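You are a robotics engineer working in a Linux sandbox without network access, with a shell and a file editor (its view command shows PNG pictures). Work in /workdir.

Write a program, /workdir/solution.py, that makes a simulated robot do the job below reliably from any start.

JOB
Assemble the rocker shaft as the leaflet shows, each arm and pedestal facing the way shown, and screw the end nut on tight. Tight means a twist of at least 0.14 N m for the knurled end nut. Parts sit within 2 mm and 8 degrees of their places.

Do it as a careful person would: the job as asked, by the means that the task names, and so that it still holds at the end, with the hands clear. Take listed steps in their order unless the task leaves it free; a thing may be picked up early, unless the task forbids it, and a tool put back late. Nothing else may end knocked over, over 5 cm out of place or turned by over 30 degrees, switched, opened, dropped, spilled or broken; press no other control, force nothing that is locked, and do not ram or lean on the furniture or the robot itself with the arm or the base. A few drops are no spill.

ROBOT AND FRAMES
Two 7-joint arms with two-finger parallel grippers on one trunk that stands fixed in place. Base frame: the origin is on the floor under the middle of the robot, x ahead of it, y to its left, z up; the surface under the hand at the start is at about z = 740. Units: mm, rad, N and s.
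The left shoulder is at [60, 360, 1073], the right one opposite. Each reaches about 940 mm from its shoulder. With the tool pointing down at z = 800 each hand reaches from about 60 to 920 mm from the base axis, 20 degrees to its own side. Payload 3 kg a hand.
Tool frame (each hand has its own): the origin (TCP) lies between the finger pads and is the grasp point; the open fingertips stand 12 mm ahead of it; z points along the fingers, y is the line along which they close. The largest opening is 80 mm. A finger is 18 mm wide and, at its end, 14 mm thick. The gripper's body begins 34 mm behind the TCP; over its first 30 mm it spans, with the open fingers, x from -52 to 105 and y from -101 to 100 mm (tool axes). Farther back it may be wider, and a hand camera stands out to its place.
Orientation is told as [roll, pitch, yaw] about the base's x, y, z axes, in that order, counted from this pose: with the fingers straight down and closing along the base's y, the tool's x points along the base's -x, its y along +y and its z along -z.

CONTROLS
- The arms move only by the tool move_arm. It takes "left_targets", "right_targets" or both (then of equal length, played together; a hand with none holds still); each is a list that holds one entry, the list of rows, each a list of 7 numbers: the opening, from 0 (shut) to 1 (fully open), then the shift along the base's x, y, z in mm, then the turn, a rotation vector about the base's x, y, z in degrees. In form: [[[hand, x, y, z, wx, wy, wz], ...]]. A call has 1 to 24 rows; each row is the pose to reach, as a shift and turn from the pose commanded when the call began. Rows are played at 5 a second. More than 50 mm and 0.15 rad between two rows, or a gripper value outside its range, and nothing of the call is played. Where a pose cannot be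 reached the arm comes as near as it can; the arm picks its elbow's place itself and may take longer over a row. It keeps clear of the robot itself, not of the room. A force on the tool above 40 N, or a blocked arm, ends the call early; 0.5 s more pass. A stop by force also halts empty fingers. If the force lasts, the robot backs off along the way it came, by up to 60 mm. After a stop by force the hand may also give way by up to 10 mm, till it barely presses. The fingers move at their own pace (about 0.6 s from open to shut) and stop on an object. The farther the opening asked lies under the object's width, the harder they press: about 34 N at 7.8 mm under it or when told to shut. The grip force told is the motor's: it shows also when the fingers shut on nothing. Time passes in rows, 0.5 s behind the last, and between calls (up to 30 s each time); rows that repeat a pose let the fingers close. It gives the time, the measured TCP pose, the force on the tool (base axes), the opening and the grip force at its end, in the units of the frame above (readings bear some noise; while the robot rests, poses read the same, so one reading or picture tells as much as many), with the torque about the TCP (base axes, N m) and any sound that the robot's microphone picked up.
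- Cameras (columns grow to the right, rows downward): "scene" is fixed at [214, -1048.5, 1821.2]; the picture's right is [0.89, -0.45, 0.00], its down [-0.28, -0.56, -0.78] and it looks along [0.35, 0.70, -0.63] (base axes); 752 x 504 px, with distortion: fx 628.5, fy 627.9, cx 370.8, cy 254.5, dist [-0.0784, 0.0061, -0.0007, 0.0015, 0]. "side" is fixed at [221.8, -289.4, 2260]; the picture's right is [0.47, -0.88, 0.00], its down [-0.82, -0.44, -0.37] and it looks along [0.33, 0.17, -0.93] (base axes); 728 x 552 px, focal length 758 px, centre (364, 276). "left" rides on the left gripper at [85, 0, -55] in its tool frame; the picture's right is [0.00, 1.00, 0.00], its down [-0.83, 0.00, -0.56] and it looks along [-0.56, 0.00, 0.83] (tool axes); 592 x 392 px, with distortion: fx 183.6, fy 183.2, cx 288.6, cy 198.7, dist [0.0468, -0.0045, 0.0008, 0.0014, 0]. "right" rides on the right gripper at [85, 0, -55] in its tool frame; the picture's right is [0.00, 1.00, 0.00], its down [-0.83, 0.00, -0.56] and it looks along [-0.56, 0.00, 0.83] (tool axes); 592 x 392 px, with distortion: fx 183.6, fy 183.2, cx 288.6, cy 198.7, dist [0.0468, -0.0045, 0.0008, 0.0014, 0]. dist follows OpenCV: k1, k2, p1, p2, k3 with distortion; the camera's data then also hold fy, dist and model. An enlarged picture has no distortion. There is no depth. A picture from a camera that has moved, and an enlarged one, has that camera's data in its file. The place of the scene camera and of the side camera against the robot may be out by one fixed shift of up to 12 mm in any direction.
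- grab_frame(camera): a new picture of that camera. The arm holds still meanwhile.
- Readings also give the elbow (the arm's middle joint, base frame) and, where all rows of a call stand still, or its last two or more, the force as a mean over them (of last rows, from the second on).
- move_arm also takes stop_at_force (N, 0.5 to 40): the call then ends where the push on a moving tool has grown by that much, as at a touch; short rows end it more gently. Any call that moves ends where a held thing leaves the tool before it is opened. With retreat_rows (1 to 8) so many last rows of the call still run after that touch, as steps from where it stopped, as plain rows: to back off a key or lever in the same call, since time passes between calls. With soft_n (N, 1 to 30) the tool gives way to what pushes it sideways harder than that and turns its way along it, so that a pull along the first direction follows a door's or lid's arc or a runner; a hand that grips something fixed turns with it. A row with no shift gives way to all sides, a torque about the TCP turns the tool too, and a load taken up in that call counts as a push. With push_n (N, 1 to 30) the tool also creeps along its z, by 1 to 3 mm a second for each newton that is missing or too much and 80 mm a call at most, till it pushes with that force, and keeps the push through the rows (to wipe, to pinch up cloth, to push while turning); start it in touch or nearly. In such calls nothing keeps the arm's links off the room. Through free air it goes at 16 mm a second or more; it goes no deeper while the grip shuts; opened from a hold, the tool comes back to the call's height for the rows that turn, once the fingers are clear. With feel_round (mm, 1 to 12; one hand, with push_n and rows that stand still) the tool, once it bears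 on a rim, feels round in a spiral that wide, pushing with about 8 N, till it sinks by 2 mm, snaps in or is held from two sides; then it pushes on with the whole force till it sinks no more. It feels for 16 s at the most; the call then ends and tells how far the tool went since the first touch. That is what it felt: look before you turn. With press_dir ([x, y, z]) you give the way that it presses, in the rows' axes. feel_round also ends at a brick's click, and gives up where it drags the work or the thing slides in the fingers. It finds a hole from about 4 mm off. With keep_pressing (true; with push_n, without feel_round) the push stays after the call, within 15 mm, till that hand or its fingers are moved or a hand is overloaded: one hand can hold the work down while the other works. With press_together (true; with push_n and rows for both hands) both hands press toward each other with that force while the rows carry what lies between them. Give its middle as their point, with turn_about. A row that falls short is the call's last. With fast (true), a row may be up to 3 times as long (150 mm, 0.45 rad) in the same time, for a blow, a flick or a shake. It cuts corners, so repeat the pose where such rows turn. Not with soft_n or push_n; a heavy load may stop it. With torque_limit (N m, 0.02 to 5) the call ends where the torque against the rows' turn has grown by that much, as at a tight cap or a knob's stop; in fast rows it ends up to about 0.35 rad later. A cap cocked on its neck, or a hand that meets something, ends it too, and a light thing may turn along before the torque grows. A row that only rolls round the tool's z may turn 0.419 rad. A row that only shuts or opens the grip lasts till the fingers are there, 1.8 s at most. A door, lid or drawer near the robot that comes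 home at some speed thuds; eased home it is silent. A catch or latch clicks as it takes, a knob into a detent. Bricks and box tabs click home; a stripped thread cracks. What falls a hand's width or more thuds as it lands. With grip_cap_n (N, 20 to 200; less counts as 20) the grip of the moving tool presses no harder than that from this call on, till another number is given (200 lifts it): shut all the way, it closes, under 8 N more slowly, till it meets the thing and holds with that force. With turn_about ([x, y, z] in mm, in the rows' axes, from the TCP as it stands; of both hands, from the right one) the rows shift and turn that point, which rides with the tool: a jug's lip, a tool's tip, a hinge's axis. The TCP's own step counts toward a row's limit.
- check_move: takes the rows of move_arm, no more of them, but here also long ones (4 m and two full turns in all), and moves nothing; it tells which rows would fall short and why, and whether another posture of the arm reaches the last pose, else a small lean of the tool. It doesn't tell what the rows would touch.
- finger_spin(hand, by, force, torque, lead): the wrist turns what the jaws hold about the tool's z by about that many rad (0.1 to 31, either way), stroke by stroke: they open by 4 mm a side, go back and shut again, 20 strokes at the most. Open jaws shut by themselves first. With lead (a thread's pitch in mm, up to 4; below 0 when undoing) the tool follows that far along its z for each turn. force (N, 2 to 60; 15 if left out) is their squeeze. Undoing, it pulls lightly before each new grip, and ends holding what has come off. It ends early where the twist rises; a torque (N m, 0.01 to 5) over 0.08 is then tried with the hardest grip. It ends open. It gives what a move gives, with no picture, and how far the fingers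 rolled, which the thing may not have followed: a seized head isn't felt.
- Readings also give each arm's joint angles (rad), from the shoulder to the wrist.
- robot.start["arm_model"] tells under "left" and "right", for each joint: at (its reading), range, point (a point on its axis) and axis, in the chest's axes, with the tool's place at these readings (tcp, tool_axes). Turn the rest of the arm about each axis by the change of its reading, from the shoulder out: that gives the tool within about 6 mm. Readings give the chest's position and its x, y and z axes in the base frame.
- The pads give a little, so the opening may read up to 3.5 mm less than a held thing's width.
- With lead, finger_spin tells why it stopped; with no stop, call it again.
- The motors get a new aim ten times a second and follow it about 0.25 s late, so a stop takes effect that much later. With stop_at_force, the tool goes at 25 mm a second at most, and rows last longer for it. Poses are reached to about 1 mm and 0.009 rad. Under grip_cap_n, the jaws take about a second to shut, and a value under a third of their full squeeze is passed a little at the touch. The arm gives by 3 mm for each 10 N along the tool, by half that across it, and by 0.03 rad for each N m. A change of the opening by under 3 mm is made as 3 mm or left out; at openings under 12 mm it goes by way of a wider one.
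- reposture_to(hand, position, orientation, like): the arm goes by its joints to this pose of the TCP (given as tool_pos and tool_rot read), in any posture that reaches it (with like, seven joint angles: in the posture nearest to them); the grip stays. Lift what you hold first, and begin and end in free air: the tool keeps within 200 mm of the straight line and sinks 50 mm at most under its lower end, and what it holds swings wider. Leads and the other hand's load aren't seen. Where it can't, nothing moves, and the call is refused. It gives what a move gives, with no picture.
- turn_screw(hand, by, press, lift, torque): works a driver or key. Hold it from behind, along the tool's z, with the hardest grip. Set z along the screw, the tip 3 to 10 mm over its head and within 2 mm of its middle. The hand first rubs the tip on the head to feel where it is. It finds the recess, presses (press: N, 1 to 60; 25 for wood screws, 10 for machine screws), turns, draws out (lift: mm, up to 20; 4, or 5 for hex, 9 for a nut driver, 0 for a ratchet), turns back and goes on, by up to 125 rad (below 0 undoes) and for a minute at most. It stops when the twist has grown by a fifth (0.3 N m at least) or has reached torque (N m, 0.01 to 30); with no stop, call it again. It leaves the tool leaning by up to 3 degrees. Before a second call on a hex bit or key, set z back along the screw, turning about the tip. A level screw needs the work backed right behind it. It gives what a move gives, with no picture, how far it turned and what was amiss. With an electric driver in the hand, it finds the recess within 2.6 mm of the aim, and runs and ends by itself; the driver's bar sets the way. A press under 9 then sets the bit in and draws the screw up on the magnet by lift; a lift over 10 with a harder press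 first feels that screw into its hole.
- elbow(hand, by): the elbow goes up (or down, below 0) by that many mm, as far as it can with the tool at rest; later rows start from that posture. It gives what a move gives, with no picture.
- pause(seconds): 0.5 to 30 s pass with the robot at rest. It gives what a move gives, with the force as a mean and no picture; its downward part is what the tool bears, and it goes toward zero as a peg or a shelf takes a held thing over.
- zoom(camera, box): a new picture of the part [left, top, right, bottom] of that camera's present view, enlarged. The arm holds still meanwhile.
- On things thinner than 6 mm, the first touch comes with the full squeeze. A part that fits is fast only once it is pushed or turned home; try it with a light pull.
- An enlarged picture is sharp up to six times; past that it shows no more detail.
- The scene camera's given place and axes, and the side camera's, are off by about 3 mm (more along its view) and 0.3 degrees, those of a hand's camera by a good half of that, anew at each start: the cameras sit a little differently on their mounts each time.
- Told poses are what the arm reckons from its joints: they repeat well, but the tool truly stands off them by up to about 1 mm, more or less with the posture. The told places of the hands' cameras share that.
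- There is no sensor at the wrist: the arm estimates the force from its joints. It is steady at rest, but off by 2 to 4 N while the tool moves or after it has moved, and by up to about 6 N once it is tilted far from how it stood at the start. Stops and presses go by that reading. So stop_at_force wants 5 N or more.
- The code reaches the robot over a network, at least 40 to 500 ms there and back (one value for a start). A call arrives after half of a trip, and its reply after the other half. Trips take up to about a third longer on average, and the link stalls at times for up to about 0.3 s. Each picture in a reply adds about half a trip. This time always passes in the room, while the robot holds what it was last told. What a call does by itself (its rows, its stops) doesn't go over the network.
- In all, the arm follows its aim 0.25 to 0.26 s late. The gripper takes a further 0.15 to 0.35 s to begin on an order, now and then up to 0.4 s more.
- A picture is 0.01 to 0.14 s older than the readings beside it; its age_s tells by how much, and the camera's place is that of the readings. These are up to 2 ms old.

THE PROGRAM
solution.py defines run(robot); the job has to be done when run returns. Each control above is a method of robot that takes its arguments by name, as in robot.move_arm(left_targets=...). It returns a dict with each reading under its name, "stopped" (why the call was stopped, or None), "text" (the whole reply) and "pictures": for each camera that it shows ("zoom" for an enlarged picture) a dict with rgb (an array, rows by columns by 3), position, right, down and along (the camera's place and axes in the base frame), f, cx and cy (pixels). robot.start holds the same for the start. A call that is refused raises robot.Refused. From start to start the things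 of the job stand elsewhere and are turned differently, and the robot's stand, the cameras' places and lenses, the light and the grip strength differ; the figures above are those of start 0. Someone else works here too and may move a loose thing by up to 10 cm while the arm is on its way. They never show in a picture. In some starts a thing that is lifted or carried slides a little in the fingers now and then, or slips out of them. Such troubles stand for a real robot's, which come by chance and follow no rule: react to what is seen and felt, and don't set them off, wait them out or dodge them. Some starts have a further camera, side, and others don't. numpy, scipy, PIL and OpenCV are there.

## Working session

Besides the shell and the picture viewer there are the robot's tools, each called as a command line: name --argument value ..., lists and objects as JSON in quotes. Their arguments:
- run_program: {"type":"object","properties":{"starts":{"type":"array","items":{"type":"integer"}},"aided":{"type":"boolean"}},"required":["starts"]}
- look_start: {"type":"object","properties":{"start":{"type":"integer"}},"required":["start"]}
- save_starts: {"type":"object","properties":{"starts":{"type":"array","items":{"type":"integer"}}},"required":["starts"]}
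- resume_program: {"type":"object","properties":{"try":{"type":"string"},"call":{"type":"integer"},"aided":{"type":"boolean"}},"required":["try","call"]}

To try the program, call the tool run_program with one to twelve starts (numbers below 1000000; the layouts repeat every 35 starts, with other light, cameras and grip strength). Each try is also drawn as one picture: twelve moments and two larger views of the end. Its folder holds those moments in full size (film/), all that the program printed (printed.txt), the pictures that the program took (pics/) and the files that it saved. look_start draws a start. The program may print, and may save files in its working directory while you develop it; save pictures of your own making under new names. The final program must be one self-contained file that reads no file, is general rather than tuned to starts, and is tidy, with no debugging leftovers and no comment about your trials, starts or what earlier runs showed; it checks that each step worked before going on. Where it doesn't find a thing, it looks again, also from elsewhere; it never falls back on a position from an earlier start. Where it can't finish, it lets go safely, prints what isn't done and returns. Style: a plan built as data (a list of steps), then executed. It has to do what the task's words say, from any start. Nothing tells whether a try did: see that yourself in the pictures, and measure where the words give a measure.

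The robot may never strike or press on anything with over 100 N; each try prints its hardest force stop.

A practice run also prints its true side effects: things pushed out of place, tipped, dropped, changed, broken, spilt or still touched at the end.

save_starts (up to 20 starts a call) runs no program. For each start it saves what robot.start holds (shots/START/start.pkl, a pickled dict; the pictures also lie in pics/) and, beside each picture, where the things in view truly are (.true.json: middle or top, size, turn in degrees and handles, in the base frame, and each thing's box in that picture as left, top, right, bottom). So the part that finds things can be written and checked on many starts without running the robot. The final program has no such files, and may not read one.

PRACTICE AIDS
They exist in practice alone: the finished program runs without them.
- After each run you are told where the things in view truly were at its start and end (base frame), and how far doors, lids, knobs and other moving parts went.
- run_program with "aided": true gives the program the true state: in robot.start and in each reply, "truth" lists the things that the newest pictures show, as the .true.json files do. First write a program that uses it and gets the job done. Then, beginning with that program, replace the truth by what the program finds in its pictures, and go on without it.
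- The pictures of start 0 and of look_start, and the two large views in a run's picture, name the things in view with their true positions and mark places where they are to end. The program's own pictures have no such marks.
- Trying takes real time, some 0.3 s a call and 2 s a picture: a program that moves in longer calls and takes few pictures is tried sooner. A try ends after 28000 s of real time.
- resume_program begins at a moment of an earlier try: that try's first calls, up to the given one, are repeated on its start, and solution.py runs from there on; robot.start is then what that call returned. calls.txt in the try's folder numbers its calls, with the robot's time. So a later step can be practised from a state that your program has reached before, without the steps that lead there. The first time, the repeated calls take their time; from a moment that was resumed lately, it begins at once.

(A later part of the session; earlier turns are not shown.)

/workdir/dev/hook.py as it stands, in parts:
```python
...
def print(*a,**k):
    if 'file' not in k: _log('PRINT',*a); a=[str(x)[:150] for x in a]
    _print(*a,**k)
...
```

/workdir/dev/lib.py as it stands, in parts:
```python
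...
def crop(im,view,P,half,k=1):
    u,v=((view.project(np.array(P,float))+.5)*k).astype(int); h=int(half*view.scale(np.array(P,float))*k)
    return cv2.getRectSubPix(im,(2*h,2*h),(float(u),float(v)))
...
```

View /workdir/runs/032_start186/film.png

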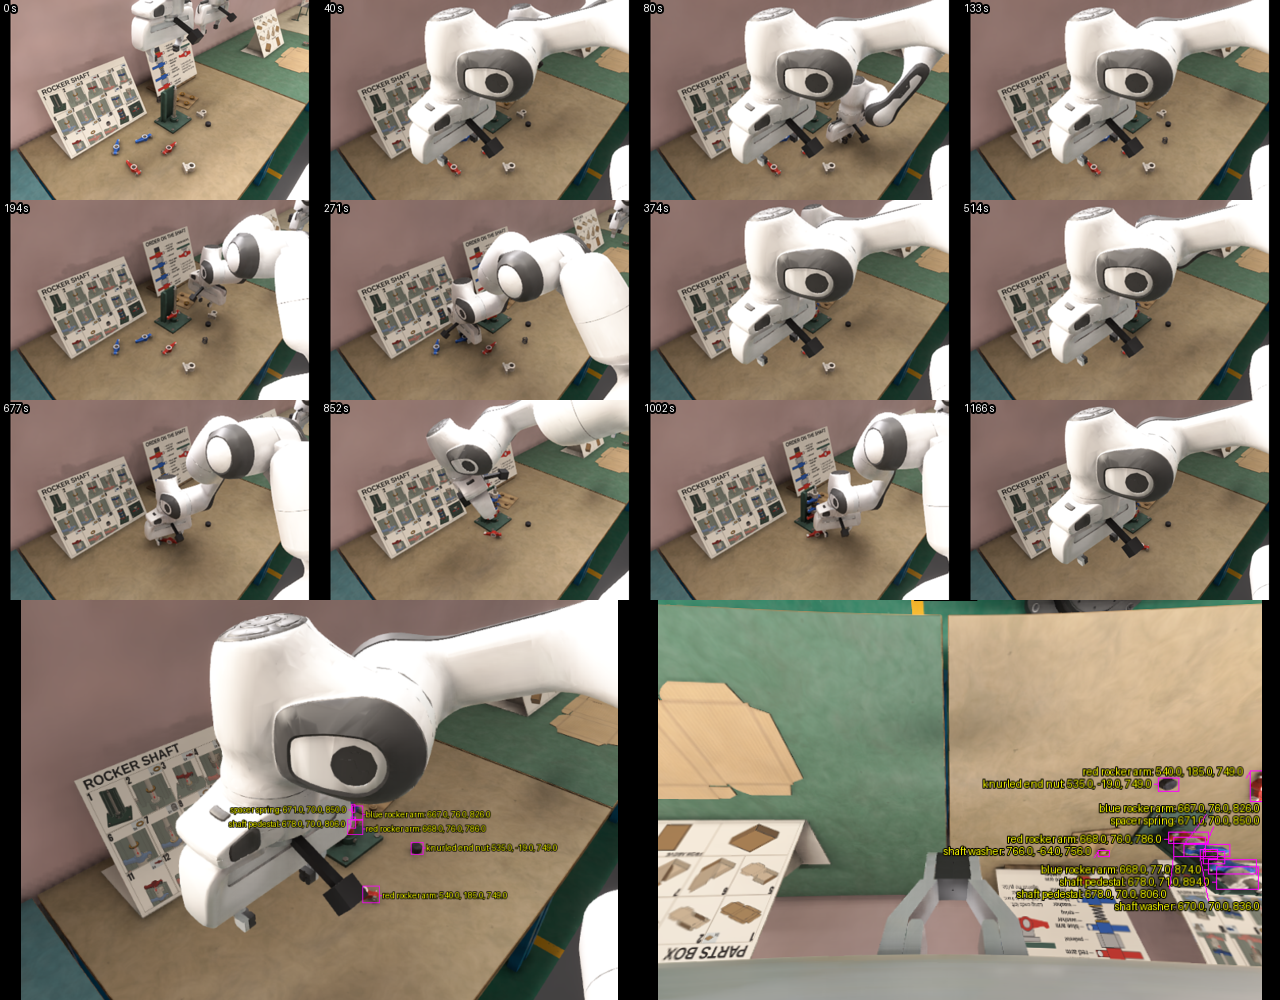

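```bash
cd /workdir && cat src/e_plan.py && ls runs/032_start186 | head -100 | tr '\n' ' '
```

```text
# ------------------------------------------------------------------------------------ planning

SAFE_Z = 995.0      # a TCP this high carries any part over the shaft
ROOMY = 20.0        # more clearance than this counts as the same
TIGHT = 9.0         # with less clearance than this, the arm feels its way
TIP_GAP = 3.0       # how far the fingertips stay above what a part lies on
PRESS = 3.0         # how far past the touch a fingertip is sent to slide a part; the arm gives by that much
OUT_OF_REACH = -99.0    # stands for the clearance of a pose that the arm can't take
EASY = 9.0          # a way that costs no more than this needs no improving
PITCHES = (0, -9, 10, -18, 20, -26, 30, 42, 54)
STEEP_PITCHES = (-26, -18, 0, 42, 54, 59, 64)


class Room:
    """What the robot has to keep clear of, as boxes with rounded upright edges."""

    def __init__(self, things):
        self.boxes = []
        for shape, pose in things:
            for solid in shape.solids:
                low, high = solid.min(0), solid.max(0)
                half = (high - low) / 2
                rounding = half[0] if len(solid) > 8 and abs(half[0] - half[1]) < 0.01 else 0.0
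                bounds = apply(pose, box(*zip(low, high)))
                self.boxes.append((bounds.min(0), bounds.max(0), pose @ frame(low + half),
                                   half - (rounding, rounding, 0), rounding))
        self.boxes.sort(key=lambda entry: -entry[1][2])

    def clearance(self, balls):
        """For each set of balls, the least distance to anything. Small balls may skim the table."""
        flat = balls.reshape(-1, 4)
        x, y, z, radius = flat.T
        least = np.clip((z - radius - TABLE) * np.where(radius > 5, 1, 1e3), -ROOMY, ROOMY)
        spans = np.array([x - radius, x + radius, y - radius, y + radius, z - radius])
        index = np.arange(len(flat))
        for low, high, pose, half, rounding in self.boxes:
            kept = spans[4] < high[2] + ROOMY
            if kept.sum() < 0.7 * len(kept):
                spans, index = spans[:, kept], index[kept]
            near = index[(spans[0] < high[0] + ROOMY) & (spans[1] > low[0] - ROOMY) & (spans[4] < high[2] + ROOMY)
                         & (spans[2] < high[1] + ROOMY) & (spans[3] > low[1] - ROOMY)]
            beyond = np.maximum(np.abs((flat[near, :3] - pose[:3, 3]) @ pose[:3, :3]) - half, 0)
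            level = np.maximum(np.hypot(beyond[:, 0], beyond[:, 1]) - rounding, 0)
            least[near] = np.minimum(least[near], np.hypot(level, beyond[:, 2]) - radius[near])
        return least.reshape(balls.shape[:-1]).min(-1, initial=ROOMY)

    def check(self, arm, poses, opening, load=None):
        """The clearance at each tool pose, far below zero out of reach, and the arm's strain there."""
        joints, reached, forearm = arm.solve(poses)
        clearance = np.where(reached, self.clearance(forearm), OUT_OF_REACH)
        balls = arm.hand_balls(opening) if load is None else np.r_[arm.hand_balls(opening), load]
        hopeful, by_hand = clearance > -8, np.full(len(poses), -3 * ROOMY)
        by_hand[hopeful] = self.clearance(placed(balls, poses[hopeful]))
        return np.minimum(clearance, by_hand), arm.strain(joints)

    def cost(self, arm, poses, opening):
        """How awkward it is to come straight down to each pose; infinite where it can't be done."""
        clearance, strain = self.check(arm, poses, opening)
        possible = (clearance > 1) & arm.solve(raised(poses, SAFE_Z))[1]
        return np.where(possible, 12 / np.maximum(clearance, 1) + strain, np.inf)

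    def shows(self, cameras, point):
        """Whether each hand camera has a free view of a point on the table, ahead of the fingers."""
        eyes, shares = cameras[:, :3, 3], np.linspace(0, 1, 25)[:, None]
        ray = point + 12 * UP + shares * (eyes - point - 12 * UP)[:, None]
        cone = np.dstack([ray, np.minimum(18 * (1 - shares), ray[..., 2:] - TABLE - 27)])
        x, y, z = np.einsum("ni,nij->jn", point - eyes, cameras[:, :3, :3])
        return (self.clearance(cone) > 0) & (np.abs(x) < 0.9 * z) & (-0.75 * z < y) & (y < 0.15 * z)

    def route(self, arm, start, goal, opening, load=None, shaft=None):
        """Tool poses that go up and across until they are over the goal; or None."""
        best, most, astray = None, 1.0, not arm.solve(start[None])[1][0]
        for stops in courses(arm, start, goal, load is not None, shaft):
            across = np.concatenate([stops[:1], *(arm.line(*ends, 15) for ends in zip(stops, stops[1:]))])
            clearance = self.check(arm, across, opening, load)[0]
            least = clearance[astray * np.argmax(clearance > OUT_OF_REACH):].min()
            if least > most:
                best, most = stops, least
            if most > TIGHT:
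                break
        if best is None:
            return None
        return np.concatenate([arm.line(*ends, 40 if load is None else 25) for ends in zip([start, *best], best)])


def courses(arm, start, goal, loaded, shaft):
    """Rows of poses by which a hand may pass from over one pose to over another, the simplest first.

    A load stays as low as is clear, and for the shaft it rises only when it is near.
    """
    ends = np.array([start, goal])
    if shaft is not None and gap(start, shaft) > 150:
        sides = unit((start - shaft)[:3, 3] * (1, 1, 0)), np.array([-1, 0, 0])
        for z, side in itertools.product((800, 860), sides):
            foot = shifted(goal, (shaft - goal)[:3, 3] + 140 * side)
            yield np.array([*raised([start, foot], z), raised(foot, goal[2, 3]), goal])
    is_short = gap(start, goal) < 40 and norm(difference(start, goal)[3:]) < 0.3
    for z in (0, 800, 860, ends[:, 2, 3].max()) * bool(is_short or loaded) + (SAFE_Z, 1040, 1090):
        yield raised(ends, z)
    level = shifted(tool_frames(arm.angles(ends) * (1, 0, 0)), ends[:, :3, 3])
    for z in (860, SAFE_Z):
        yield raised([start, *level, goal], z)
    for z, x, turns in itertools.product((1020, 1090), (620, 540, 460), (ends, level)):
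        middle = (x, ends[:, 1, 3].mean(), z)
        yield raised([start, *shifted(turns, middle - ends[:, :3, 3]), goal], SAFE_Z)


def load_balls(shape, pose):
    """Small balls that mark out a shape."""
    points = np.vstack([solid[::max(1, len(solid) // 12)] for solid in shape.solids])
    return np.c_[apply(pose, points), np.full(len(points), 1)]


def cheapest(ways):
    return min(filter(None, ways), key=lambda way: way.cost, default=None)


@dataclass
class Lookout:
    """A place from which a hand can look at something."""

    cost: float
    hand: "Hand"
    pose: np.ndarray


def lookout(room, hand, point, heights):
    """The best place from which a hand can look at a point on the table; or None."""
    yaw, ahead, z = grid(range(-180, 180, 30), (0, 60, 120, 180, 250), heights).T
    poses = tool_frames(np.c_[yaw, 0 * yaw, 0 * yaw])
    poses[:, :3, 3] = point + (ahead[:, None] - 85) * poses[:, :3, 0]
    poses[:, 2, 3] = z
    cameras = poses @ hand.mount
    costs = 4 * room.cost(hand.arm, poses, hand.opening) + np.abs(yaw) / 60 + hand.effort(poses)
    costs += norm(cameras[:, :3, 3] - point) / 60 + 3 * np.abs(ahead / (z - TABLE) - 0.4)
    costs[~room.shows(cameras, point)] = np.inf
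    return Lookout(costs.min(), hand, poses[costs.argmin()]) if np.isfinite(costs.min()) else None


@dataclass
class Grasp:
    """A way to take a part, and where it is to be let go."""

    cost: float
    hand: "Hand"
    part: Part
    pose: np.ndarray        # the tool's pose at the grasp
    opening: float          # the jaws' opening on the way down
    width: float            # the part's width between the pads
    held: np.ndarray        # the part's pose in the tool frame, once the pads have squared it
    target: np.ndarray = None


def grasps(room, hand, part, pitches=PITCHES, rough=False):
    """The ways in which a hand can take a part, the best first. A rough grasp may turn or tilt it."""
    kind = part.kind
    rolls = np.unique(np.linspace(-1, 1, 5) * kind.roll * (rough and not part.is_thin()))
    number, pitch, roll = grid(range(len(kind.grips)), (0,) if part.is_thin() else pitches, rolls).T
    turn, x, width, skew = np.array(kind.grips, float)[np.int32(number)].T
    closing = tool_frames(np.c_[turn, 0 * x, 0 * x])[:, :3, 1] @ part.pose[:3, :3].T
    yaw = np.degrees(np.arctan2(-closing[:, 0], closing[:, 1])) + skew
    poses = tool_frames(np.c_[yaw, pitch, roll])
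    poses = shifted(poses, apply(part.pose, np.c_[x, 0 * x, 0 * x + kind.height / 2]) - kind.hold * poses[:, :3, 2])
    floor = kind.bottom(part.pose) - kind.perch * part.is_perched()
    poses = raised(poses, floor + TIP_GAP - (poses[:, 2, :3] @ box((-9, 9), (-33, 33), (12,)).T).min(1))
    usable = np.abs(closing[:, 2]) < (0.35 if kind.shape is PEDESTAL else 0.15)
    usable &= np.abs(skew) <= (0 if lean(part.pose) > 20 else 90 if rough else 18 if kind.shape is ARM else 9)
    costs, openings = np.full(len(poses), np.inf), width + 16
    for size, spare in itertools.product(set(width), (16, 8)):
        chosen = np.flatnonzero(usable & (width == size))
        cost = room.cost(hand.arm, poses[chosen], size + spare) + (16 - spare) / 4
        openings[chosen[cost < costs[chosen]]] = size + spare
        costs[chosen] = np.minimum(cost, costs[chosen])
    costs += np.abs(pitch) / 8 + np.abs(roll) / 4 + np.abs(skew) / 9 + width / 20 + hand.effort(poses)
    for i in np.argsort(costs)[:np.isfinite(costs).sum()]:
        held = inverse(tool_frame(poses[i, :3, 3], yaw[i], pitch[i])) @ part.pose
        yield Grasp(costs[i], hand, part, poses[i], openings[i], width[i], held)


def transfer(room, ways, targets, bias):
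    """The best of these grasps that can bring the part to one of the targets, which each add a cost."""
    best = None
    for grasp in ways:
        if best and best.cost < grasp.cost + 1.5:
            break
        drops, arm = targets @ inverse(grasp.held), grasp.hand.arm
        costs = room.cost(arm, drops, grasp.width + 4) + np.abs(arm.angles(drops)[:, 0]) / 150 + bias
        costs += grasp.hand.reluctance(drops)
        if np.isfinite(costs.min()):
            best = cheapest([best, replace(grasp, cost=grasp.cost + costs.min(), target=targets[costs.argmin()])])
    return best


def tumble(room, hand, part, places):
    """The best grasp that sets an upset part down on its feet, or a nut on its side on the way there."""
    kind, best = part.kind, None
    turns = tool_frames(grid(range(-180, 180, 30), range(-52, 87, 3), (0,)))
    for grasp in grasps(room, hand, part, STEEP_PITCHES):
        if best and best.cost < grasp.cost + 3:
            break
        poses = turns @ grasp.held
        tilts = kind.upset(poses)
        halfway = (kind.shape is NUT and tilt(part.pose) > 110) & (np.abs(tilts - 90) < 12)
        chosen = np.flatnonzero(halfway | (tilts < kind.steady))
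        if len(chosen):
            rests = np.array([kind.resting(pose) for pose in poses[chosen]])
            spots = np.array([place + lift * UP for place in places for lift in (0, 3, 6)])
            targets = np.concatenate([shifted(rests, spot) for spot in spots])
            bias = (np.where(halfway, np.abs(tilts - 90), tilts) / 8 + 4 * np.abs(turns[:, 0, 2]))[chosen]
            best = cheapest([best, transfer(room, [grasp], targets, np.ravel(bias + (spots[:, 2:] - TABLE) / 2))])
    return best


@dataclass
class Slide:
    """A way to slide a part over the table under one fingertip."""

    cost: float
    hand: "Hand"
    part: Part
    pose: np.ndarray        # the tool's pose at the touch
    shift: np.ndarray
    opening: float = OPEN


def has_room(room, part, shifts):
    """Whether a part would bump into nothing after each of the shifts."""
    marks = load_balls(part.kind.shape, part.pose)
    marks[:, 2] = part.kind.bottom(part.pose) + 3
    return room.clearance(marks + shifts[:, None] @ np.eye(3, 4)) > min(2.0, room.clearance(marks) - 0.1)


def free_runs(room, part):
    """Straight runs, as rows of shifts, along which a part can slide without a bump."""
    for angle in np.radians(range(0, 360, 15)):
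        shifts = np.outer(np.r_[6, 12:150:12], (np.cos(angle), np.sin(angle), 0))
        yield shifts[:np.cumprod(has_room(room, part, shifts)).sum()]


def touches(room, hand, spot, press):
    """Roomy tool poses that press a corner of the open jaws on a spot, and how awkward each is."""
    tries = grid(range(-180, 180, 12), range(-48, 73, 12), range(-72, 73, 12))
    jitter, found = np.random.default_rng(0).normal(size=(900, 3)), []
    for spread in (5, 2.5, 1.2, 0):
        turns = tool_frames(tries)
        corners = box((-9, 9), (-54, -40, 40, 54), (12,)) @ turns[:, :3, :3].transpose(0, 2, 1)
        weights = np.exp(corners @ press - (corners @ press).max(1, keepdims=True))[..., None]
        poses = shifted(turns, spot - (weights * corners).sum(1) / weights.sum(1))
        clearance, awkward = room.check(hand.arm, poses, OPEN)
        awkward += np.abs(tries[:, 1:]).sum(1) / 30 + hand.effort(poses)
        clearance[~hand.arm.solve(raised(poses, SAFE_Z))[1]] = OUT_OF_REACH
        best = np.argsort(awkward - clearance)[:150]
        found += [(poses[i], awkward[i]) for i in best[::3] if clearance[i] > 0]
        tries = np.repeat(tries[best], 6, 0) + spread * jitter
    return np.reshape([pose for pose, _ in found], (-1, 4, 4)), np.array([awkward for _, awkward in found])


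def slides(room, hand, part, runs, spot, press=-UP):
    """For each place along these runs to which a fingertip on a spot can go, the best way to do so."""
    poses, awkward = touches(room, hand, spot, press)
    starts = room.check(hand.arm, poses, OPEN)[0]
    for shifts in runs:
        alive, least = np.arange(len(poses)), starts
        for shift in shifts:
            least = np.minimum(least, room.check(hand.arm, shifted(poses[alive], shift), OPEN)[0])
            alive, least = alive[least > 0], least[least > 0]
            if not len(alive):
                break
            costs = 60 / (least + 0.5) + awkward[alive]
            yield Slide(costs.min(), hand, part, poses[alive[costs.argmin()]], shift)


def steady_slides(room, hands, part):
    """The slides that do not tip a part over: by its middle or, if those are cramped, by other spots too."""
    runs, found = [run for run in free_runs(room, part) if len(run)], []
    for number, spot in enumerate(part.spots()):
        steady = [run for run in runs if part.footing(spot, run[0]) > -1]
        for hand in hands:
            for slide in slides(room, hand, part, steady, spot - 2 * (number == 0) * UP):
                slide.cost += 3 * (number > 0) + 2 * max(0, 4 - part.footing(spot, slide.shift))
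                found.append(slide)
        if any(slide.cost < 2 * EASY and slide.shift[0] < -20 for slide in found):
            break
    return found


def best_slide(room, hands, part):
    """The slide after which a part is easiest to take, else the one that gets nearest to such a place."""
    def trouble(shift):
        there = Part(part.kind, shifted(part.pose, shift))
        grasp = cheapest(next(grasps(room, hand, there, rough=True), None) for hand in hands)
        return grasp.cost if grasp else np.inf

    def left_to_do(shift):
        return np.min(troubles + norm(shifts - shift) / 3, initial=99)

    def prospect(shift):
        return left_to_do(shift) + 10 * max(0, 3 + left_to_do(shift) - left_to_do(0))

    options = steady_slides(room, hands, part)
    shifts = grid(range(-140, 21, 20), range(-140, 141, 20), (0,))
    shifts = shifts[has_room(room, part, shifts)]
    shifts = shifts[np.argsort(norm(shifts))[:70 * bool(options)]]
    troubles = np.array([trouble(shift) for shift in shifts])
    options.sort(key=lambda slide: slide.cost / 2 + prospect(slide.shift))
    return cheapest(replace(slide, cost=slide.cost / 2 + min(trouble(slide.shift), 10 + prospect(slide.shift)))
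                    for slide in options[:12])


def nudge(room, hands, part, spot, press):
    """The best way to bring a fingertip down before a spot on a part and press it level; or None."""
    run = np.outer((12, 24, 24, 24, 24, 24), -press) + np.outer((0, 0, 30, 60, 100, 150), UP)
    way = cheapest(slide for hand in hands for slide in slides(room, hand, part, [run], spot, press)
                   if slide.shift[2] == run[-1, 2])
    return way and replace(way, shift=run[1])


def push_over(room, hands, part):
    """The best slide that tips an arm from its edge onto its lower face; or None."""
    run = np.outer((14, 28), unit(-part.pose[:3, 2] * (1, 1, 0)))
    spot = part.spots()[0] - PRESS * UP
    return cheapest(slide for hand in hands for slide in slides(room, hand, part, [run], spot)
                    if norm(slide.shift) > 20)
calls.txt data.pkl film film.png log.txt pics printed.txt solution.py v001_top.jpg v002_top.jpg v003_stand.jpg v004_stand.jpg v005_top.jpg v006_top.jpg v007_top.jpg v008_sight.jpg v009_load.jpg v010_stand.jpg v011_top.jpg v012_sight.jpg v013_load.jpg v014_stand.jpg v015_top.jpg v016_top.jpg v017_top.jpg v018_sight.jpg v019_load.jpg v020_stand.jpg v021_top.jpg v022_sight.jpg v023_load.jpg v024_stand.jpg v025_top.jpg v026_sight.jpg v027_load.jpg v028_stand.jpg v029_top.jpg v030_sight.jpg v031_load.jpg v032_stand.jpg v033_top.jpg v034_sight.jpg v035_load.jpg v036_stand.jpg v037_top.jpg v038_sight.jpg v039_load.jpg v040_stand.jpg v041_top.jpg v042_sight.jpg v043_load.jpg v044_stand.jpg v045_top.jpg v046_stand.jpg v047_top.jpg v048_top.jpg v049_stand.jpg v050_top.jpg v051_top.jpg v052_top.jpg v053_top.jpg v054_top.jpg v055_top.jpg v056_top.jpg v057_top.jpg v058_stand.jpg v059_top.jpg v060_top.jpg v061_top.jpg v062_top.jpg v063_top.jpg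 v064_top.jpg v065_top.jpg v066_stand.jpg v067_top.jpg v068_top.jpg v069_top.jpg v070_stand.jpg v071_top.jpg 
```

```bash
cd /workdir && cat src/b_shapes.py
```

```text
# -------------------------------------------------------------------------------------- shapes

@dataclass(eq=False)
class Shape:
    """Convex solids, given by their corners, and the edges drawn on their faces."""

    solids: list
    rims: list = field(default_factory=list)

    def moved(self, pose):
        return Shape([apply(pose, solid) for solid in self.solids],
                     [(apply(pose, rim), pose[:3, :3] @ facing) for rim, facing in self.rims])

    def corners(self, pose):
        return apply(pose, np.vstack(self.solids))


def box(xs, ys, zs):
    return grid(xs, ys, zs)


def circle(radius, z, x=0.0, y=0.0):
    angles = np.linspace(0, 2 * np.pi, 32, endpoint=False)
    return np.c_[x + radius * np.cos(angles), y + radius * np.sin(angles), np.full(32, z)]


def cylinder(radius, zs, x=0.0, y=0.0):
    return np.vstack([circle(radius, z, x, y) for z in zs])


def end_rims(height, *radii):
    """Circles on both ends of a part, each with the way that it faces."""
    return [(circle(radius, z), way * UP) for radius in radii for z, way in ((0, -1), (height, 1))]


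ARM = Shape([
    cylinder(13, (0, 18)),
    np.r_[box((-9, 9), (10,), (3, 15)), box((-3.5, 5.3), (35,), (4, 14))],
    cylinder(5.7, (3, 15), 2.4, 40.5),
    np.r_[box((-9, 9), (-10,), (3, 15)), box((-6, 5), (-22,), (4, 14))],
    *(cylinder(radius, xs, 9, -27)[:, ::-1]
      for radius, xs in ((6.5, (-7, 5)), (5.4, (-11.5, -7)), (2.9, (-17.5, 12.2))))],
    end_rims(18, 8.35, 11.7))
PEDESTAL = Shape([
    cylinder(14, (0, 22)),
    box((0, 22), (-12, 12), (1, 21)),
    box((21.3, 30), (-21, 21), (0, 22))], end_rims(22, 8.3))
WASHER = Shape([cylinder(14, (0, 3))], end_rims(3, 8.4))
SPRING = Shape([np.r_[cylinder(11.4, (1.8, 22.2)), cylinder(10.3, (0.3, 23.7))]],
               [(circle(8.9, z), way * UP) for z, way in ((1.5, -1), (22.5, 1))])
NUT = Shape([cylinder(12.8, (0, 14.5)), np.r_[cylinder(11.8, (14.5, 16.5)), circle(10.3, 18)]],
            [(circle(5, 0), -UP), (circle(12.3, 0), -UP), (circle(10.3, 18), UP)])

# The stand's frame is on the table, under the shaft.
PLATE_TOP, FIRST_SEAT, GUIDE_TOP, SHOULDER, TIP = 8.0, 34.0, 173.0, 186.0, 202.0
PLATE = Shape([box((-55, 63), (-70, 70), (0, PLATE_TOP))])
SHAFT = Shape([
    cylinder(8, (FIRST_SEAT, SHOULDER)),
    np.r_[circle(8, SHOULDER), circle(5, SHOULDER + 3)],
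    np.r_[cylinder(5, (SHOULDER, TIP - 2)), circle(3.3, TIP)]])
SHAFT_END = Shape([np.r_[cylinder(5.05, (3, 12.5)), circle(3.6, 14.5)]],    # from the shoulder up
                  [(circle(radius, z), UP) for radius, z in ((8, -0.75), (6.2, 1.25), (3.6, 14.5))])
TOWER = Shape([
    cylinder(20, (PLATE_TOP, 30)),
    box((31, 38), (-40, 53), (PLATE_TOP, GUIDE_TOP)),
    box((15, 38), (36, 47), (PLATE_TOP, GUIDE_TOP + 2)),
    box((18, 38), (-34, -24), (PLATE_TOP, GUIDE_TOP + 2))] + SHAFT.solids)
STAND = Shape(PLATE.solids + TOWER.solids)
BOLTS = Shape([cylinder(7, (PLATE_TOP, 13), x, y) for x in (-43, 53) for y in (-58, 58)]
              + [box((-28, -20), (-4, 4), (15, 23))])

# The washers' rack: its board, and one of its four pegs from the washer on it.
BOARD = Shape([box((-56, 56), (-62, 62), (0, 6))])
PEG = Shape([cylinder(11, (-15, 0)), cylinder(7, (0, 3))])


@dataclass
class Card:
    """A leaning card. Its frame leans with it and starts where its face would meet the table."""

    half_width: float
    span: tuple     # where its face begins and ends
    slope: float    # in degrees from the vertical
    place: tuple    # about where it stands from the shaft

    def margin(self):
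        """A band along the lower edge of its face and some way up both sides."""
        edge, low = self.half_width, self.span[0]
        return Shape([box((0, 0.1), (-edge, edge), (low, low + 8)),
                      *(box((0, 0.1), (way * edge, way * (edge - 7)), (low, low + 60)) for way in (-1, 1))])

    def bulk(self):
        """The card with the prop behind it and the ledge that a raised card stands on."""
        ys = (-self.half_width, self.half_width)
        heel = apply(frame(pitch=-self.slope), box((200,), ys, (0,)))
        ledge = [box((-5, 0), ys, (0, 12))] if self.span[0] else []
        return Shape([np.r_[box((0,), ys, self.span), heel]] + ledge)


CARDS = (Card(210, (0, 304), 29.4, (140, 290, 0)), Card(180, (17, 313), 20.8, (175, -260, 0)))

# The edges of the black pads' sides that face the camera, in the tool frame, with the jaws open.
PADS = Shape([], [(box((9,), way * np.array(ys), zs), np.array([1.0, 0.0, 0.0])) for way in (-1, 1)
                  for ys, zs in (((40, 49), (9,)), ((42, 49), (-6.2,)), ((49.3,), (-5, 8)))])


def gripper(width):
    """What the hand's camera sees of the gripper, in the tool frame."""
    solids = [box((-25, 25), (-105, 105), (-60, -34))]
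    for way in (-1, 1):
        inner, outer = way * width / 2, way * (width / 2 + 14.2)
        solids.append(box((-9, 9), (inner, outer), (-6.2, 9)))
        solids.append(np.r_[box((-9, 9), (inner + way * 6, outer + way * 2), (-6,)),
                            box((-11, 11), (inner + way * 6, outer + way * 14), (-36,))])
    return Shape(solids)


@dataclass(eq=False)
class Kind:
    """A kind of part."""

    name: str
    shape: Shape
    colour: str
    height: float
    hold: float             # how far behind its middle the TCP takes it
    grips: list             # ways to grip it: the jaws' turn, their middle's x, its width there, their skew
    probes: np.ndarray      # where it shows its colour when it is on the shaft
    spots: tuple = ()       # where on its top a fingertip can slide it about
    sides: tuple = ()       # how else it can lie: which way is down, in its own frame
    steady: float = 35.0    # the tilt from which it falls back upright
    roll: float = 14.0      # by how much the jaws may lean sideways when they only move it aside
    facing: bool = False    # whether its turn on the shaft matters
    two_faced: bool = False  # whether it is the same either way up
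    perch: float = 0.0      # how high above the table it is kept

    def middle(self, pose):
        return apply(pose, (0, 0, self.height / 2))

    def bottom(self, pose):
        return self.shape.corners(pose)[:, 2].min()

    def resting(self, pose):
        """The pose, shifted so that the part lies on z = 0 with its middle over the origin."""
        return shifted(pose, np.r_[-self.middle(pose)[:2], -self.bottom(pose)])

    def rests(self, floor=0.0):
        """The ways that it can lie on a floor so high above the table, beginning with how it is kept."""
        turns = [Rotation.align_vectors([-UP], [down])[0].as_rotvec() for down in (-UP, *self.sides)]
        rests = [shifted(self.resting(nudged(np.eye(4), np.r_[0, 0, 0, turn])), floor * UP) for turn in turns]
        return [frame((0, 0, self.perch))] * bool(self.perch) + rests

    def upset(self, pose):
        """By how many degrees it is from standing upright."""
        return lean(pose) if self.two_faced else tilt(pose)


def round_grips(width):
    return [(turn, 0, width, 0) for turn in range(0, 360, 12)]


ARM_TRAITS = dict(
    grips=[(turn, 0, 26, skew) for turn in (-90, 90) for skew in range(-36, 37, 9)],
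    probes=box((-8, -5), (-10, 10), (6, 9, 12)),
    spots=((0, 0, 18), (-1, -27, 15), (2.4, 40, 15)),
    sides=((0, 0, 1), (-1, 0.25, 0), (1, 0.125, 0)), steady=78, facing=True)
PEDESTAL_TRAITS = dict(
    grips=[(turn, x, width, skew) for turn, x, width in ((0, 0, 28), (180, 0, 28), (-90, 8, 44), (90, 8, 44))
           for skew in range(-27, 28, 9)],
    probes=circle(11.2, 22)[7:26],
    spots=((0, 0, 22), *box((17,), (-8, 0, 8), (21,)), *box((25.5,), (-10, 10), (22,)),
           *circle(11, 22)[[5, 7, 10, 13, 16, 19, 22, 25, 27]]),
    sides=((1, 0, 0), (-0.3, 1, 0)), facing=True, two_faced=True)
KINDS = {kind.name: kind for kind in (
    Kind("red arm", ARM, "red", 18, 7, **ARM_TRAITS),
    Kind("blue arm", ARM, "blue", 18, 7, **ARM_TRAITS),
    Kind("pedestal", PEDESTAL, "grey", 22, 8, **PEDESTAL_TRAITS),
    Kind("washer", WASHER, "brass", 3, 6.5, round_grips(28), circle(11.5, 3)[7:26],
         spots=((0, 0, 3),), two_faced=True, perch=15),
    Kind("spring", SPRING, "grey", 24, 8, round_grips(23), box((-10,), (-4, -2, 0, 2, 4), range(12, 23, 2)),
         sides=((1, 0, 0),), steady=15, roll=26, two_faced=True),
    Kind("end nut", NUT, "grey", 18, 9, round_grips(26),
         np.r_[box((-9,), (-9, -8, 8, 9), (6, 10, 14)), circle(7, 18)[6:27:2]],
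         spots=((0, 0, 18),), sides=((0, 0, 1), (1, 0, 0), (1, 0, 0.67)), roll=0))}


@dataclass(eq=False)
class Part:
    kind: Kind
    pose: np.ndarray

    def is_upright(self):
        return self.kind.upset(self.pose) < 20

    def is_perched(self):
        return self.kind.perch > 0 and self.pose[2, 3] > TABLE + 12

    def is_thin(self):
        """Whether the fingertips have to touch what it lies on to get hold of it."""
        return self.kind.perch > 0 and not self.is_perched()

    def is_on_edge(self):
        return self.kind.shape is ARM and lean(self.pose) > 45

    def place(self):
        """The point on the table under its middle."""
        return np.r_[self.kind.middle(self.pose)[:2], TABLE]

    def spots(self):
        """Where a fingertip can press on it to slide it about."""
        top = self.kind.shape.solids[0] if self.kind.spots else np.zeros((0, 3))
        if self.is_upright() or not len(top):
            return apply(self.pose, np.reshape(self.kind.spots, (-1, 3)))
        return np.r_[self.place()[:2], apply(self.pose, top)[:, 2].max()][None]

    def footing(self, spot, way):
        """How far from tipping it is when it is dragged one way by a spot, as a distance inside its outline."""
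        outline = cv2.convexHull(np.float32(self.kind.shape.corners(self.pose)[:, :2]))
        return cv2.pointPolygonTest(outline, (spot + 0.45 * (spot[2] - TABLE) * unit(way))[:2].tolist(), True)
```

```bash
cd /workdir && python3 -c "
from PIL import Image
import glob
ims=[Image.open(f'runs/032_start186/v{n:03d}_top.jpg') for n in (51,52,53,57,59,65,69,71)]
print([i.size for i in ims])
W=Image.new('RGB',(1600,800))
for k,i in enumerate(ims):
    w,h=i.size
    W.paste(i.crop((w*0.25,h*0.25,w*0.75,h*0.75)).resize((400,400)),(400*(k%4),400*(k//4)))
W.save('/tmp/m.png')"; cat src/c_vision.py
```

```text
[(500, 500), (500, 500), (499, 500), (500, 500), (500, 500), (500, 500), (500, 500), (500, 500)]
# -------------------------------------------------------------------------------------- vision

class View:
    """A picture without distortion. The camera's axes are right, down and along."""

    def __init__(self, rgb, camera, lens, valid=None):
        self.camera, self.lens = camera, lens
        self.tone = np.log(cv2.GaussianBlur(rgb.astype(np.float32), (0, 0), 0.9) + 10)
        self.clear = np.ones(rgb.shape[:2], bool) if valid is None else valid

    def local(self, points):
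        return (points - self.camera[:3, 3]) @ self.camera[:3, :3]

    def pixels(self, local):
        return local[..., :2] / local[..., 2:] * self.lens[0, 0] + self.lens[:2, 2]

    def project(self, points):
        return self.pixels(self.local(points))

    def on_level(self, pixel, z):
        ray = self.camera[:3, :3] @ np.linalg.solve(self.lens, [*pixel, 1.0])
        return self.camera[:3, 3] + ray * (z - self.camera[2, 3]) / ray[2]

    def scale(self, point):
        """Pixels for each mm at that point."""
        return self.lens[0, 0] / self.local(point)[2]

    def silhouette(self, shape, pose, grow=0.0, corner=(0, 0), size=None):
        """The pixels that a shape covers, widened by some pixels, in a window of the picture."""
        mask = np.zeros(size or self.clear.shape, np.uint8)
        for solid in shape.solids:
            local = self.local(apply(pose, solid))
            ahead, behind = local[local[:, 2] > 8], local[local[:, 2] <= 8, None]
            cuts = ahead + (behind - ahead) * (ahead[:, 2:] - 8) / (ahead - behind)[..., 2:]
            flat = self.pixels(np.r_[ahead, cuts.reshape(-1, 3)]) - corner
            if len(flat):
                cv2.fillConvexPoly(mask, cv2.convexHull(np.int32(np.round(flat * 8))), 1, shift=3)
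        return widened(mask, grow)

    def hide(self, shape, pose, grow=0.0):
        self.clear = self.clear & ~self.silhouette(shape, pose, grow)

    def cut(self, window):
        """The part of the view within a slice of rows and one of columns."""
        piece = copy.copy(self)
        piece.tone, piece.clear, piece.lens = self.tone[window].copy(), self.clear[window], self.lens.copy()
        piece.lens[:2, 2] -= window[1].start, window[0].start
        return piece

    def table_scale(self):
        """Pixels for each mm on the table, in a view from above."""
        return self.lens[0, 0] / (self.camera[2, 3] - TABLE)


def widened(mask, pixels):
    """A mask made wider, or narrower for a number below zero."""
    size = 2 * int(round(abs(pixels))) + 1
    disc = cv2.getStructuringElement(cv2.MORPH_ELLIPSE, (size, size))
    return (cv2.dilate if pixels > 0 else cv2.erode)(mask.astype(np.uint8), disc) > 0


def sample(image, pixels):
    return cv2.remap(image.astype(np.float32, copy=False), np.float32(pixels), None, cv2.INTER_LINEAR)


def outline(view, shape, pose, spacing):
    """Points on a shape's visible edges, in its own frame, and their normals in the picture."""
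    lines = []
    for solid in shape.solids:
        flat = np.float32(view.project(apply(pose, solid)))
        lines.append(solid[cv2.convexHull(flat, returnPoints=False)[:, 0]])
    eye = apply(inverse(pose), view.camera[:3, 3])
    lines += [rim for rim, facing in shape.rims if unit(eye - rim[0]) @ facing > 0.15]
    free = view.clear & ~view.silhouette(shape, pose, -1.5)
    points, normals = [np.zeros((0, 3))], [np.zeros((0, 2))]
    for index, line in enumerate(lines):
        loop = np.r_[line, line[:1]]
        sides = np.diff(view.project(apply(pose, loop)), axis=0)
        run = np.r_[0, np.cumsum(norm(sides))]
        marks = np.linspace(0, run[-1], int(np.clip(run[-1] / spacing, 8, 400)), endpoint=False)
        dots = np.transpose([np.interp(marks, run, column) for column in loop.T])
        mask = free if index < len(shape.solids) else view.clear
        shown = sample(mask, view.project(apply(pose, dots))[None])[0] > 0.5
        points.append(dots[shown])
        normals.append(unit(sides[np.searchsorted(run, marks[shown], "right") - 1, ::-1] * (1, -1)))
    return np.vstack(points), np.vstack(normals)


def edge_evidence(view, shape, pose, offsets):
    """Edge strength across each outline point at offsets in mm, and how each nudge shifts it."""
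    scale = view.scale(pose[:3, 3])
    points, normals = outline(view, shape, pose, max(2.0, 1.2 * scale))
    if not len(points):
        return np.zeros((0, len(offsets))), np.zeros((0, 6))
    flat = view.project(apply(pose, points))
    slopes = [np.sum((view.project(apply(nudged(pose, step), points)) - flat) * normals, 1)
              for step in 1e-3 * np.eye(6)]
    line = flat[:, None] + scale * offsets[:, None] * normals[:, None]
    across = normals[:, None]
    along = 0.4 * scale * across[..., ::-1] * (1, -1)
    change = sum(sample(view.tone, line + across + way * along) - sample(view.tone, line - across + way * along)
                 for way in (-1, 0, 1)) / 3
    grey = change.mean(2, keepdims=True)
    strength = np.hypot(grey[..., 0], 1.5 * norm(change - grey))
    strength *= sample(view.clear, line) > 0.99
    return strength / (strength + 0.15), np.transpose(slopes) * 1e3 / scale


GUESSES = np.r_[np.zeros((1, 6)), np.random.default_rng(1).normal(size=(1500, 6))]


def fit(views, shape, pose, spread):
    """Lays a shape on the edges in the views; gives its pose and the share of it that they bear out.

    The spread says how far the pose may be off along and about its own axes, in mm and degrees.
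    """
    spread = np.r_[spread[:3], np.radians(spread[3:])] + 1e-6
    first, share = pose, 0.0
    reach = 2.5 * max(spread[:3].max(), 20 * spread[3:].max()) + 1
    offsets = np.arange(-round(reach * 10), round(reach * 10) + 1) / 10
    for width in (1.0, 0.5, 0.25, 0, 0, 0, 0):
        strength, slopes = map(np.vstack, zip(*(edge_evidence(view, shape, pose, offsets) for view in views)))
        if len(slopes) < 12:
            return first, 0.0
        off = difference(first, pose) / spread
        if width:
            soft = cv2.GaussianBlur(strength, (0, 1), 0.8 * width * reach, sigmaY=1e-3)
            steps = width * GUESSES
            cells = np.int32(np.round(10 * ((steps * spread) @ slopes.T - offsets[0])))
            score = soft[np.arange(len(soft)), np.clip(cells, 0, len(offsets) - 1)].mean(1)
            step = steps[np.argmax(score - 0.002 * np.sum((steps + off) ** 2, 1))]
        else:
            peaks = (strength > np.roll(strength, 1, 1)) & (strength >= np.roll(strength, -1, 1))
            best = np.argmax(strength * peaks * np.exp(-offsets ** 2 / 2), 1)
            miss, sharp = offsets[best], (strength * peaks)[np.arange(len(best)), best]
            share = float(np.mean(np.exp(-miss ** 2) * np.minimum(sharp / 0.3, 1) ** 2))
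            weights = sharp * np.maximum(1 - (miss / 1.5) ** 2, 0) ** 2
            terms = slopes * spread
            step = np.linalg.solve(terms.T * weights @ terms + np.eye(6), terms.T * weights @ miss - off)
        pose = nudged(pose, step * spread)
    return pose, share


def from_above(tiles, camera, area, scale):
    """Joins one camera's pictures to a view straight down on an area (near, far, right, left)."""
    near, far, right, left = area
    level = np.eye(4)
    level[:3] = np.transpose([(0, -1, 0), (-1, 0, 0), (0, 0, -1), camera[:3, 3]])
    x, y, z = camera[:3, 3]
    lens = scale * np.array([[z - TABLE, 0, left - y], [0, z - TABLE, far - x], [0, 0, 1 / scale]])
    size = int(scale * (left - right)), int(scale * (far - near))
    total = np.zeros((size[1], size[0], 4), np.float32)
    for rgb, tile_lens in tiles:
        inside = np.pad(np.ones(np.subtract(rgb.shape[:2], 2), np.uint8), 1)
        weight = cv2.distanceTransform(inside, cv2.DIST_L1, 3)[..., None]
        warp = lens @ level[:3, :3].T @ camera[:3, :3] @ np.linalg.inv(tile_lens)
        total += cv2.warpPerspective(np.dstack([rgb * weight, weight]), warp, size)
    return View(total[..., :3] / np.maximum(total[..., 3:], 1e-3), level, lens, total[..., 3] > 2)


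def level_out(view):
    """Makes the tones of a view from above count from that of the table near each pixel."""
    tone = view.tone
    for slack in (0.13, 0.08):
        plain = view.clear & (np.ptp(tone, axis=2) < slack) & (np.abs(tone[..., 1]) < 0.9)
        sums = cv2.resize(np.dstack([tone, np.ones_like(plain)]) * plain[..., None], None,
                          fx=0.125, fy=0.125, interpolation=cv2.INTER_AREA)
        sums = cv2.GaussianBlur(sums, (0, 0), 3 * view.table_scale())
        tone = tone - cv2.resize(sums[..., :3] / (sums[..., 3:] + 0.02), plain.shape[::-1])
    view.tone = tone


def colour_masks(view):
    """Sorts the pixels of a view, whose tones count from that of the table, by their colour."""
    light = view.tone[..., 1]
    red, blue = view.tone[..., 0] - light, view.tone[..., 2] - light
    masks = {
        "red": (red > 0.28) & (blue > -0.12),
        "blue": (blue > 0.45) & (red < -0.2) & (blue + red > 0.05),
        "green": (red < -0.19) & (blue + red < -0.03) & (blue > -0.1) & (light < 0.3),
        "brass": (blue < -0.28) | (blue < -0.1) & (light > 0.45)}
    masks["grey"] = (blue - red > 0.11) & (np.abs(red) < 0.25) & ~masks["green"]
    masks["thing"] = (masks["red"] | (blue - red > 0.09) | (light < -0.65)) & ~masks["green"]
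    return masks


def match(view, mask, shape, pose, reach):
    """The pose, shifted level by up to reach, whose silhouette best fills the mask, and its score."""
    corners = shape.corners(pose)
    middle, flat = corners.mean(0), view.project(corners)
    scale = view.scale(middle)
    corner = np.floor(flat.min(0) - 5 * scale)
    size = np.int32(flat.max(0) + 5 * scale - corner)
    inside = view.silhouette(shape, pose, 0, corner, tuple(size[::-1]))
    around = widened(inside, 4 * scale) & ~inside
    template = np.float32(inside / inside.sum() - around / around.sum()) / 2
    margin = int(reach * scale)
    shift = np.c_[np.eye(2), margin - corner]
    marked, clear = (cv2.warpAffine(image.view(np.uint8), shift, tuple(size + 2 * margin), flags=cv2.INTER_NEAREST)
                     for image in (mask, view.clear))
    scores = cv2.matchTemplate(np.float32(clear * (2.0 * marked - 1)), template, cv2.TM_CCORR)
    _, score, _, place = cv2.minMaxLoc(scores)
    return shifted(pose, view.on_level(view.project(middle) + place - margin, middle[2]) - middle), score


def best_of(results):
    return max(results, key=lambda result: result[1])


def find_stand(views):
    """The stand's pose, or None."""
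    greens = [colour_masks(view)["green"] for view in views]
    pose, score = best_of(match(view, green, PLATE, frame((700, 0, TABLE), yaw), 300)
                          for view, green in zip(views, greens) for yaw in range(-24, 25, 4))
    return fit(views, PLATE, pose, (4, 4, 0, 0, 0, 2))[0] if score > 0.5 else None


def find_card(views, card, stand):
    """The pose of one of the leaning cards, or None."""
    papers = [widened(widened(colour_masks(view)["thing"], 3), -3) for view in views]
    bands = [paper & ~widened(paper, -7 * view.table_scale()) for view, paper in zip(views, papers)]
    where = apply(stand, card.place)
    for reach, yaws in ((150, range(-16, 17, 2)), (20, np.arange(-16, 17, 0.7))):
        pose, score = best_of(match(view, band, card.margin(), frame(where, yaw, card.slope), reach)
                              for view, band in zip(views, bands) for yaw in yaws)
        where = pose[:3, 3]
    return pose if score > 0.25 else None


def find_board(pegs):
    """The pose of the rack's board, if the pegs tell it; or None."""
    pairs = list(itertools.combinations([peg[:2, 3] for peg in pegs], 2))
    sides = [first - second for first, second in pairs if abs(norm(first - second) - 62) < 7]
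    middles = [(first + second) / 2 for first, second in pairs if abs(norm(first - second) - 88) < 7]
    if not (sides and middles):
        return None
    turn = np.angle(np.mean([complex(*side) ** 4 for side in sides]), deg=True) / 4
    return frame((*np.mean(middles, axis=0), TABLE), turn)


def find_parts(view, floors, pegs, disturbed):
    """The parts that a view from above shows, and the pixels where it shows none.

    Parts are expected upright, but for those of the kinds that have been disturbed.
    """
    masks, scale, parts = colour_masks(view), view.table_scale(), []
    bare = view.clear & ~masks["thing"] & ~masks["brass"]
    for colour, bridge in (("red", 15), ("blue", 15), ("brass", 10), ("grey", 4)):
        marked = widened(widened(masks[colour] & view.clear, -0.7 * scale), 0.7 * scale)
        while marked.any():
            blobs = widened(widened(marked & view.clear, bridge * scale), -bridge * scale) | marked
            _, labels, stats, centres = cv2.connectedComponentsWithStats(blobs.view(np.uint8))
            largest = 1 + stats[1:, cv2.CC_STAT_AREA].argmax()
            area, centre = stats[largest, cv2.CC_STAT_AREA] / scale ** 2, centres[largest]
            if area < 120:
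                break
            window = tuple(slice(max(0, int(at - 110 * scale)), int(at + 110 * scale)) for at in centre[::-1])
            mask = blobs if colour == "brass" else masks["thing"] | blobs
            floor = floor_at(view.on_level(centre, TABLE + 12), floors)
            readings = area < 6000 and explain(view.cut(window), mask[window], colour, floor,
                                               centre - (window[1].start, window[0].start), disturbed)
            if readings:
                parts.append(best_of((part, score + 0.2 * is_on_peg(part, pegs)) for part, score in readings)[0])
                view.hide(parts[-1].kind.shape, parts[-1].pose, 2 * scale)
            marked &= view.clear if readings and (marked & ~view.clear).any() else labels != largest
    return parts, bare


def is_on_peg(part, pegs):
    return part.is_perched() and any(gap(part.pose, peg) < 4 for peg in pegs)


def floor_at(point, floors):
    """How high above the table a part lies at that point: on one of these flat boxes, or on none."""
    for shape, pose in floors:
        local, corners = apply(inverse(pose), point), shape.solids[0]
        if np.all(((corners.min(0) < local) & (local < corners.max(0)))[:2]):
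            return corners[:, 2].max()
    return 0.0


def explain(view, mask, colour, floor, pixel, disturbed):
    """The parts of this colour that may be the blob at a pixel, with their scores."""
    guesses, readings, reach = [], [], 26 if colour == "brass" else 16
    for kind in (kind for kind in KINDS.values() if kind.colour == colour):
        for rest in kind.rests(floor)[:None if kind in disturbed else 1]:
            shape, middle = kind.shape.moved(rest), kind.middle(rest)
            place = view.on_level(pixel, TABLE + middle[2]) - middle
            turns = range(0, 360, 12) if kind.facing or lean(rest) > 10 else (0,)
            poses, fills = zip(*(match(view, mask, shape, frame(place, yaw), reach) for yaw in turns))
            peaks = np.flatnonzero(fills >= np.maximum(np.roll(fills, 1), np.roll(fills, -1)))
            guesses += [(fills[i], kind, rest, poses[i], len(turns) > 1) for i in peaks]
    least = max(0.5, max(guess[0] for guess in guesses) - 0.25)
    for _, kind, rest, pose, turns in (guess for guess in guesses if guess[0] > least):
        shape = kind.shape.moved(rest)
        pose, share = fit([view], shape, pose, (2, 2, 0, 0, 0, 5 * turns))
        part = Part(kind, pose @ rest)
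        score = match(view, mask, shape, pose, 1)[1] + share + likeness(view, part) + 0.02 * part.is_upright()
        if share > 0.45 and score > 1.05:
            readings.append((part, score))
    return readings


def vote(value, limit, doubt):
    return 0.15 * np.clip((value - limit) / doubt, -1, 1)


def likeness(view, part):
    """A score for what the outline does not tell.

    A pedestal is light, the table shows through the spring, and the nut is plain but for the bore
    at its lower end.
    """
    def light_on(radius, z):
        return sample(view.tone[..., 1], view.project(apply(part.pose, circle(radius, z)))[None]).mean()

    shape, scale = part.kind.shape, view.table_scale()
    inside = view.silhouette(shape, part.pose, -2.5 * scale) & view.clear
    if part.kind.colour != "grey" or not inside.any():
        return 0.0
    light = np.median(view.tone[inside, 1])
    if shape is PEDESTAL:
        return 2 * vote(light, -0.2, 0.2)
    hue = view.tone[..., 2] - view.tone[..., 0]
    ripple = cv2.GaussianBlur(hue, (0, 0), 0.5 * scale) - cv2.GaussianBlur(hue, (0, 0), 2 * scale)
    coiled = vote(np.median(np.abs(ripple[inside])), 0.024, 0.006)
    if shape is SPRING:
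        grain = coil_grain(view, part.pose)
        aligned = vote(grain, 0.78, 0.07) if part.is_upright() else 0.6 * (grain - 0.75)
        return coiled + aligned + 2 * min(0, vote(-light, 0.5, 0.2))
    sees_top = apply(inverse(part.pose), view.camera[:3, 3])[2] > 0
    hollow = vote(light_on(8, sees_top * part.kind.height) - light_on(2.5, sees_top * part.kind.height), 0.2, 0.1)
    return -coiled + min(0, -hollow if sees_top else hollow) + 2 * min(0, vote(-light, -0.1, 0.1))


def coil_grain(view, pose):
    """How much of the picture's contrast runs across the coils that a spring at this pose shows."""
    rings = np.array([circle(10, z) for z in range(2, 23, 2)])
    eye = apply(inverse(pose), view.camera[:3, 3])
    facing = (rings[..., :2] @ eye[:2] > 0) | (np.abs(rings[..., 2] - 12 - 10 * np.sign(eye[2])) < 3)
    flat = view.project(apply(pose, rings))
    along = unit(np.roll(flat, 1, 1) - np.roll(flat, -1, 1))[facing]
    slopes = sample(np.dstack(np.gradient(view.tone[..., 1])[::-1]), flat)[facing]
    return 1 - np.sum(dot(slopes, along) ** 2) / np.sum(slopes ** 2 + 1e-9)


def mask_on_shaft(view, kind):
    """The pixels that have the colour which this kind of part shows before the dark guide."""
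    masks, light = colour_masks(view), view.tone[..., 1]
    return {"blue arm": view.tone[..., 2] - view.tone[..., 0] > 0.75,
            "pedestal": masks["grey"] & (light > -0.4),
            "spring": masks["grey"] & (light < -0.5)}.get(kind.name, masks[kind.colour])


def find_turn(view, kind, pose, yaws, spread):
    """The pose of a part on the shaft, turned by about one of the yaws."""
    mask = mask_on_shaft(view, kind)
    pose, _ = best_of(match(view, mask, kind.shape, pose @ frame(yaw=yaw), 1) for yaw in yaws)
    return fit([view], kind.shape, pose, spread)[0]


def find_on_shaft(view, kind, stand, seat):
    """A part of this kind that a view of the shaft shows on its seat or above it; or None."""
    heights = np.arange(seat, TIP)
    probes = view.project(apply(stand, kind.probes + heights[:, None, None] * UP))
    shown = sample(mask_on_shaft(view, kind) & view.clear, probes).mean(1) > 0.7
    if not shown.any():
        return None
    height, loose = (seat, 0) if shown[0] else (heights[shown].mean(), 3)
    return Part(kind, find_turn(view, kind, stand @ frame((0, 0, height)), range(0, 360 if kind.facing else 1, 10),
                                (0.7, 0.7, 1 + loose, loose, loose, 4 * kind.facing)))
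```

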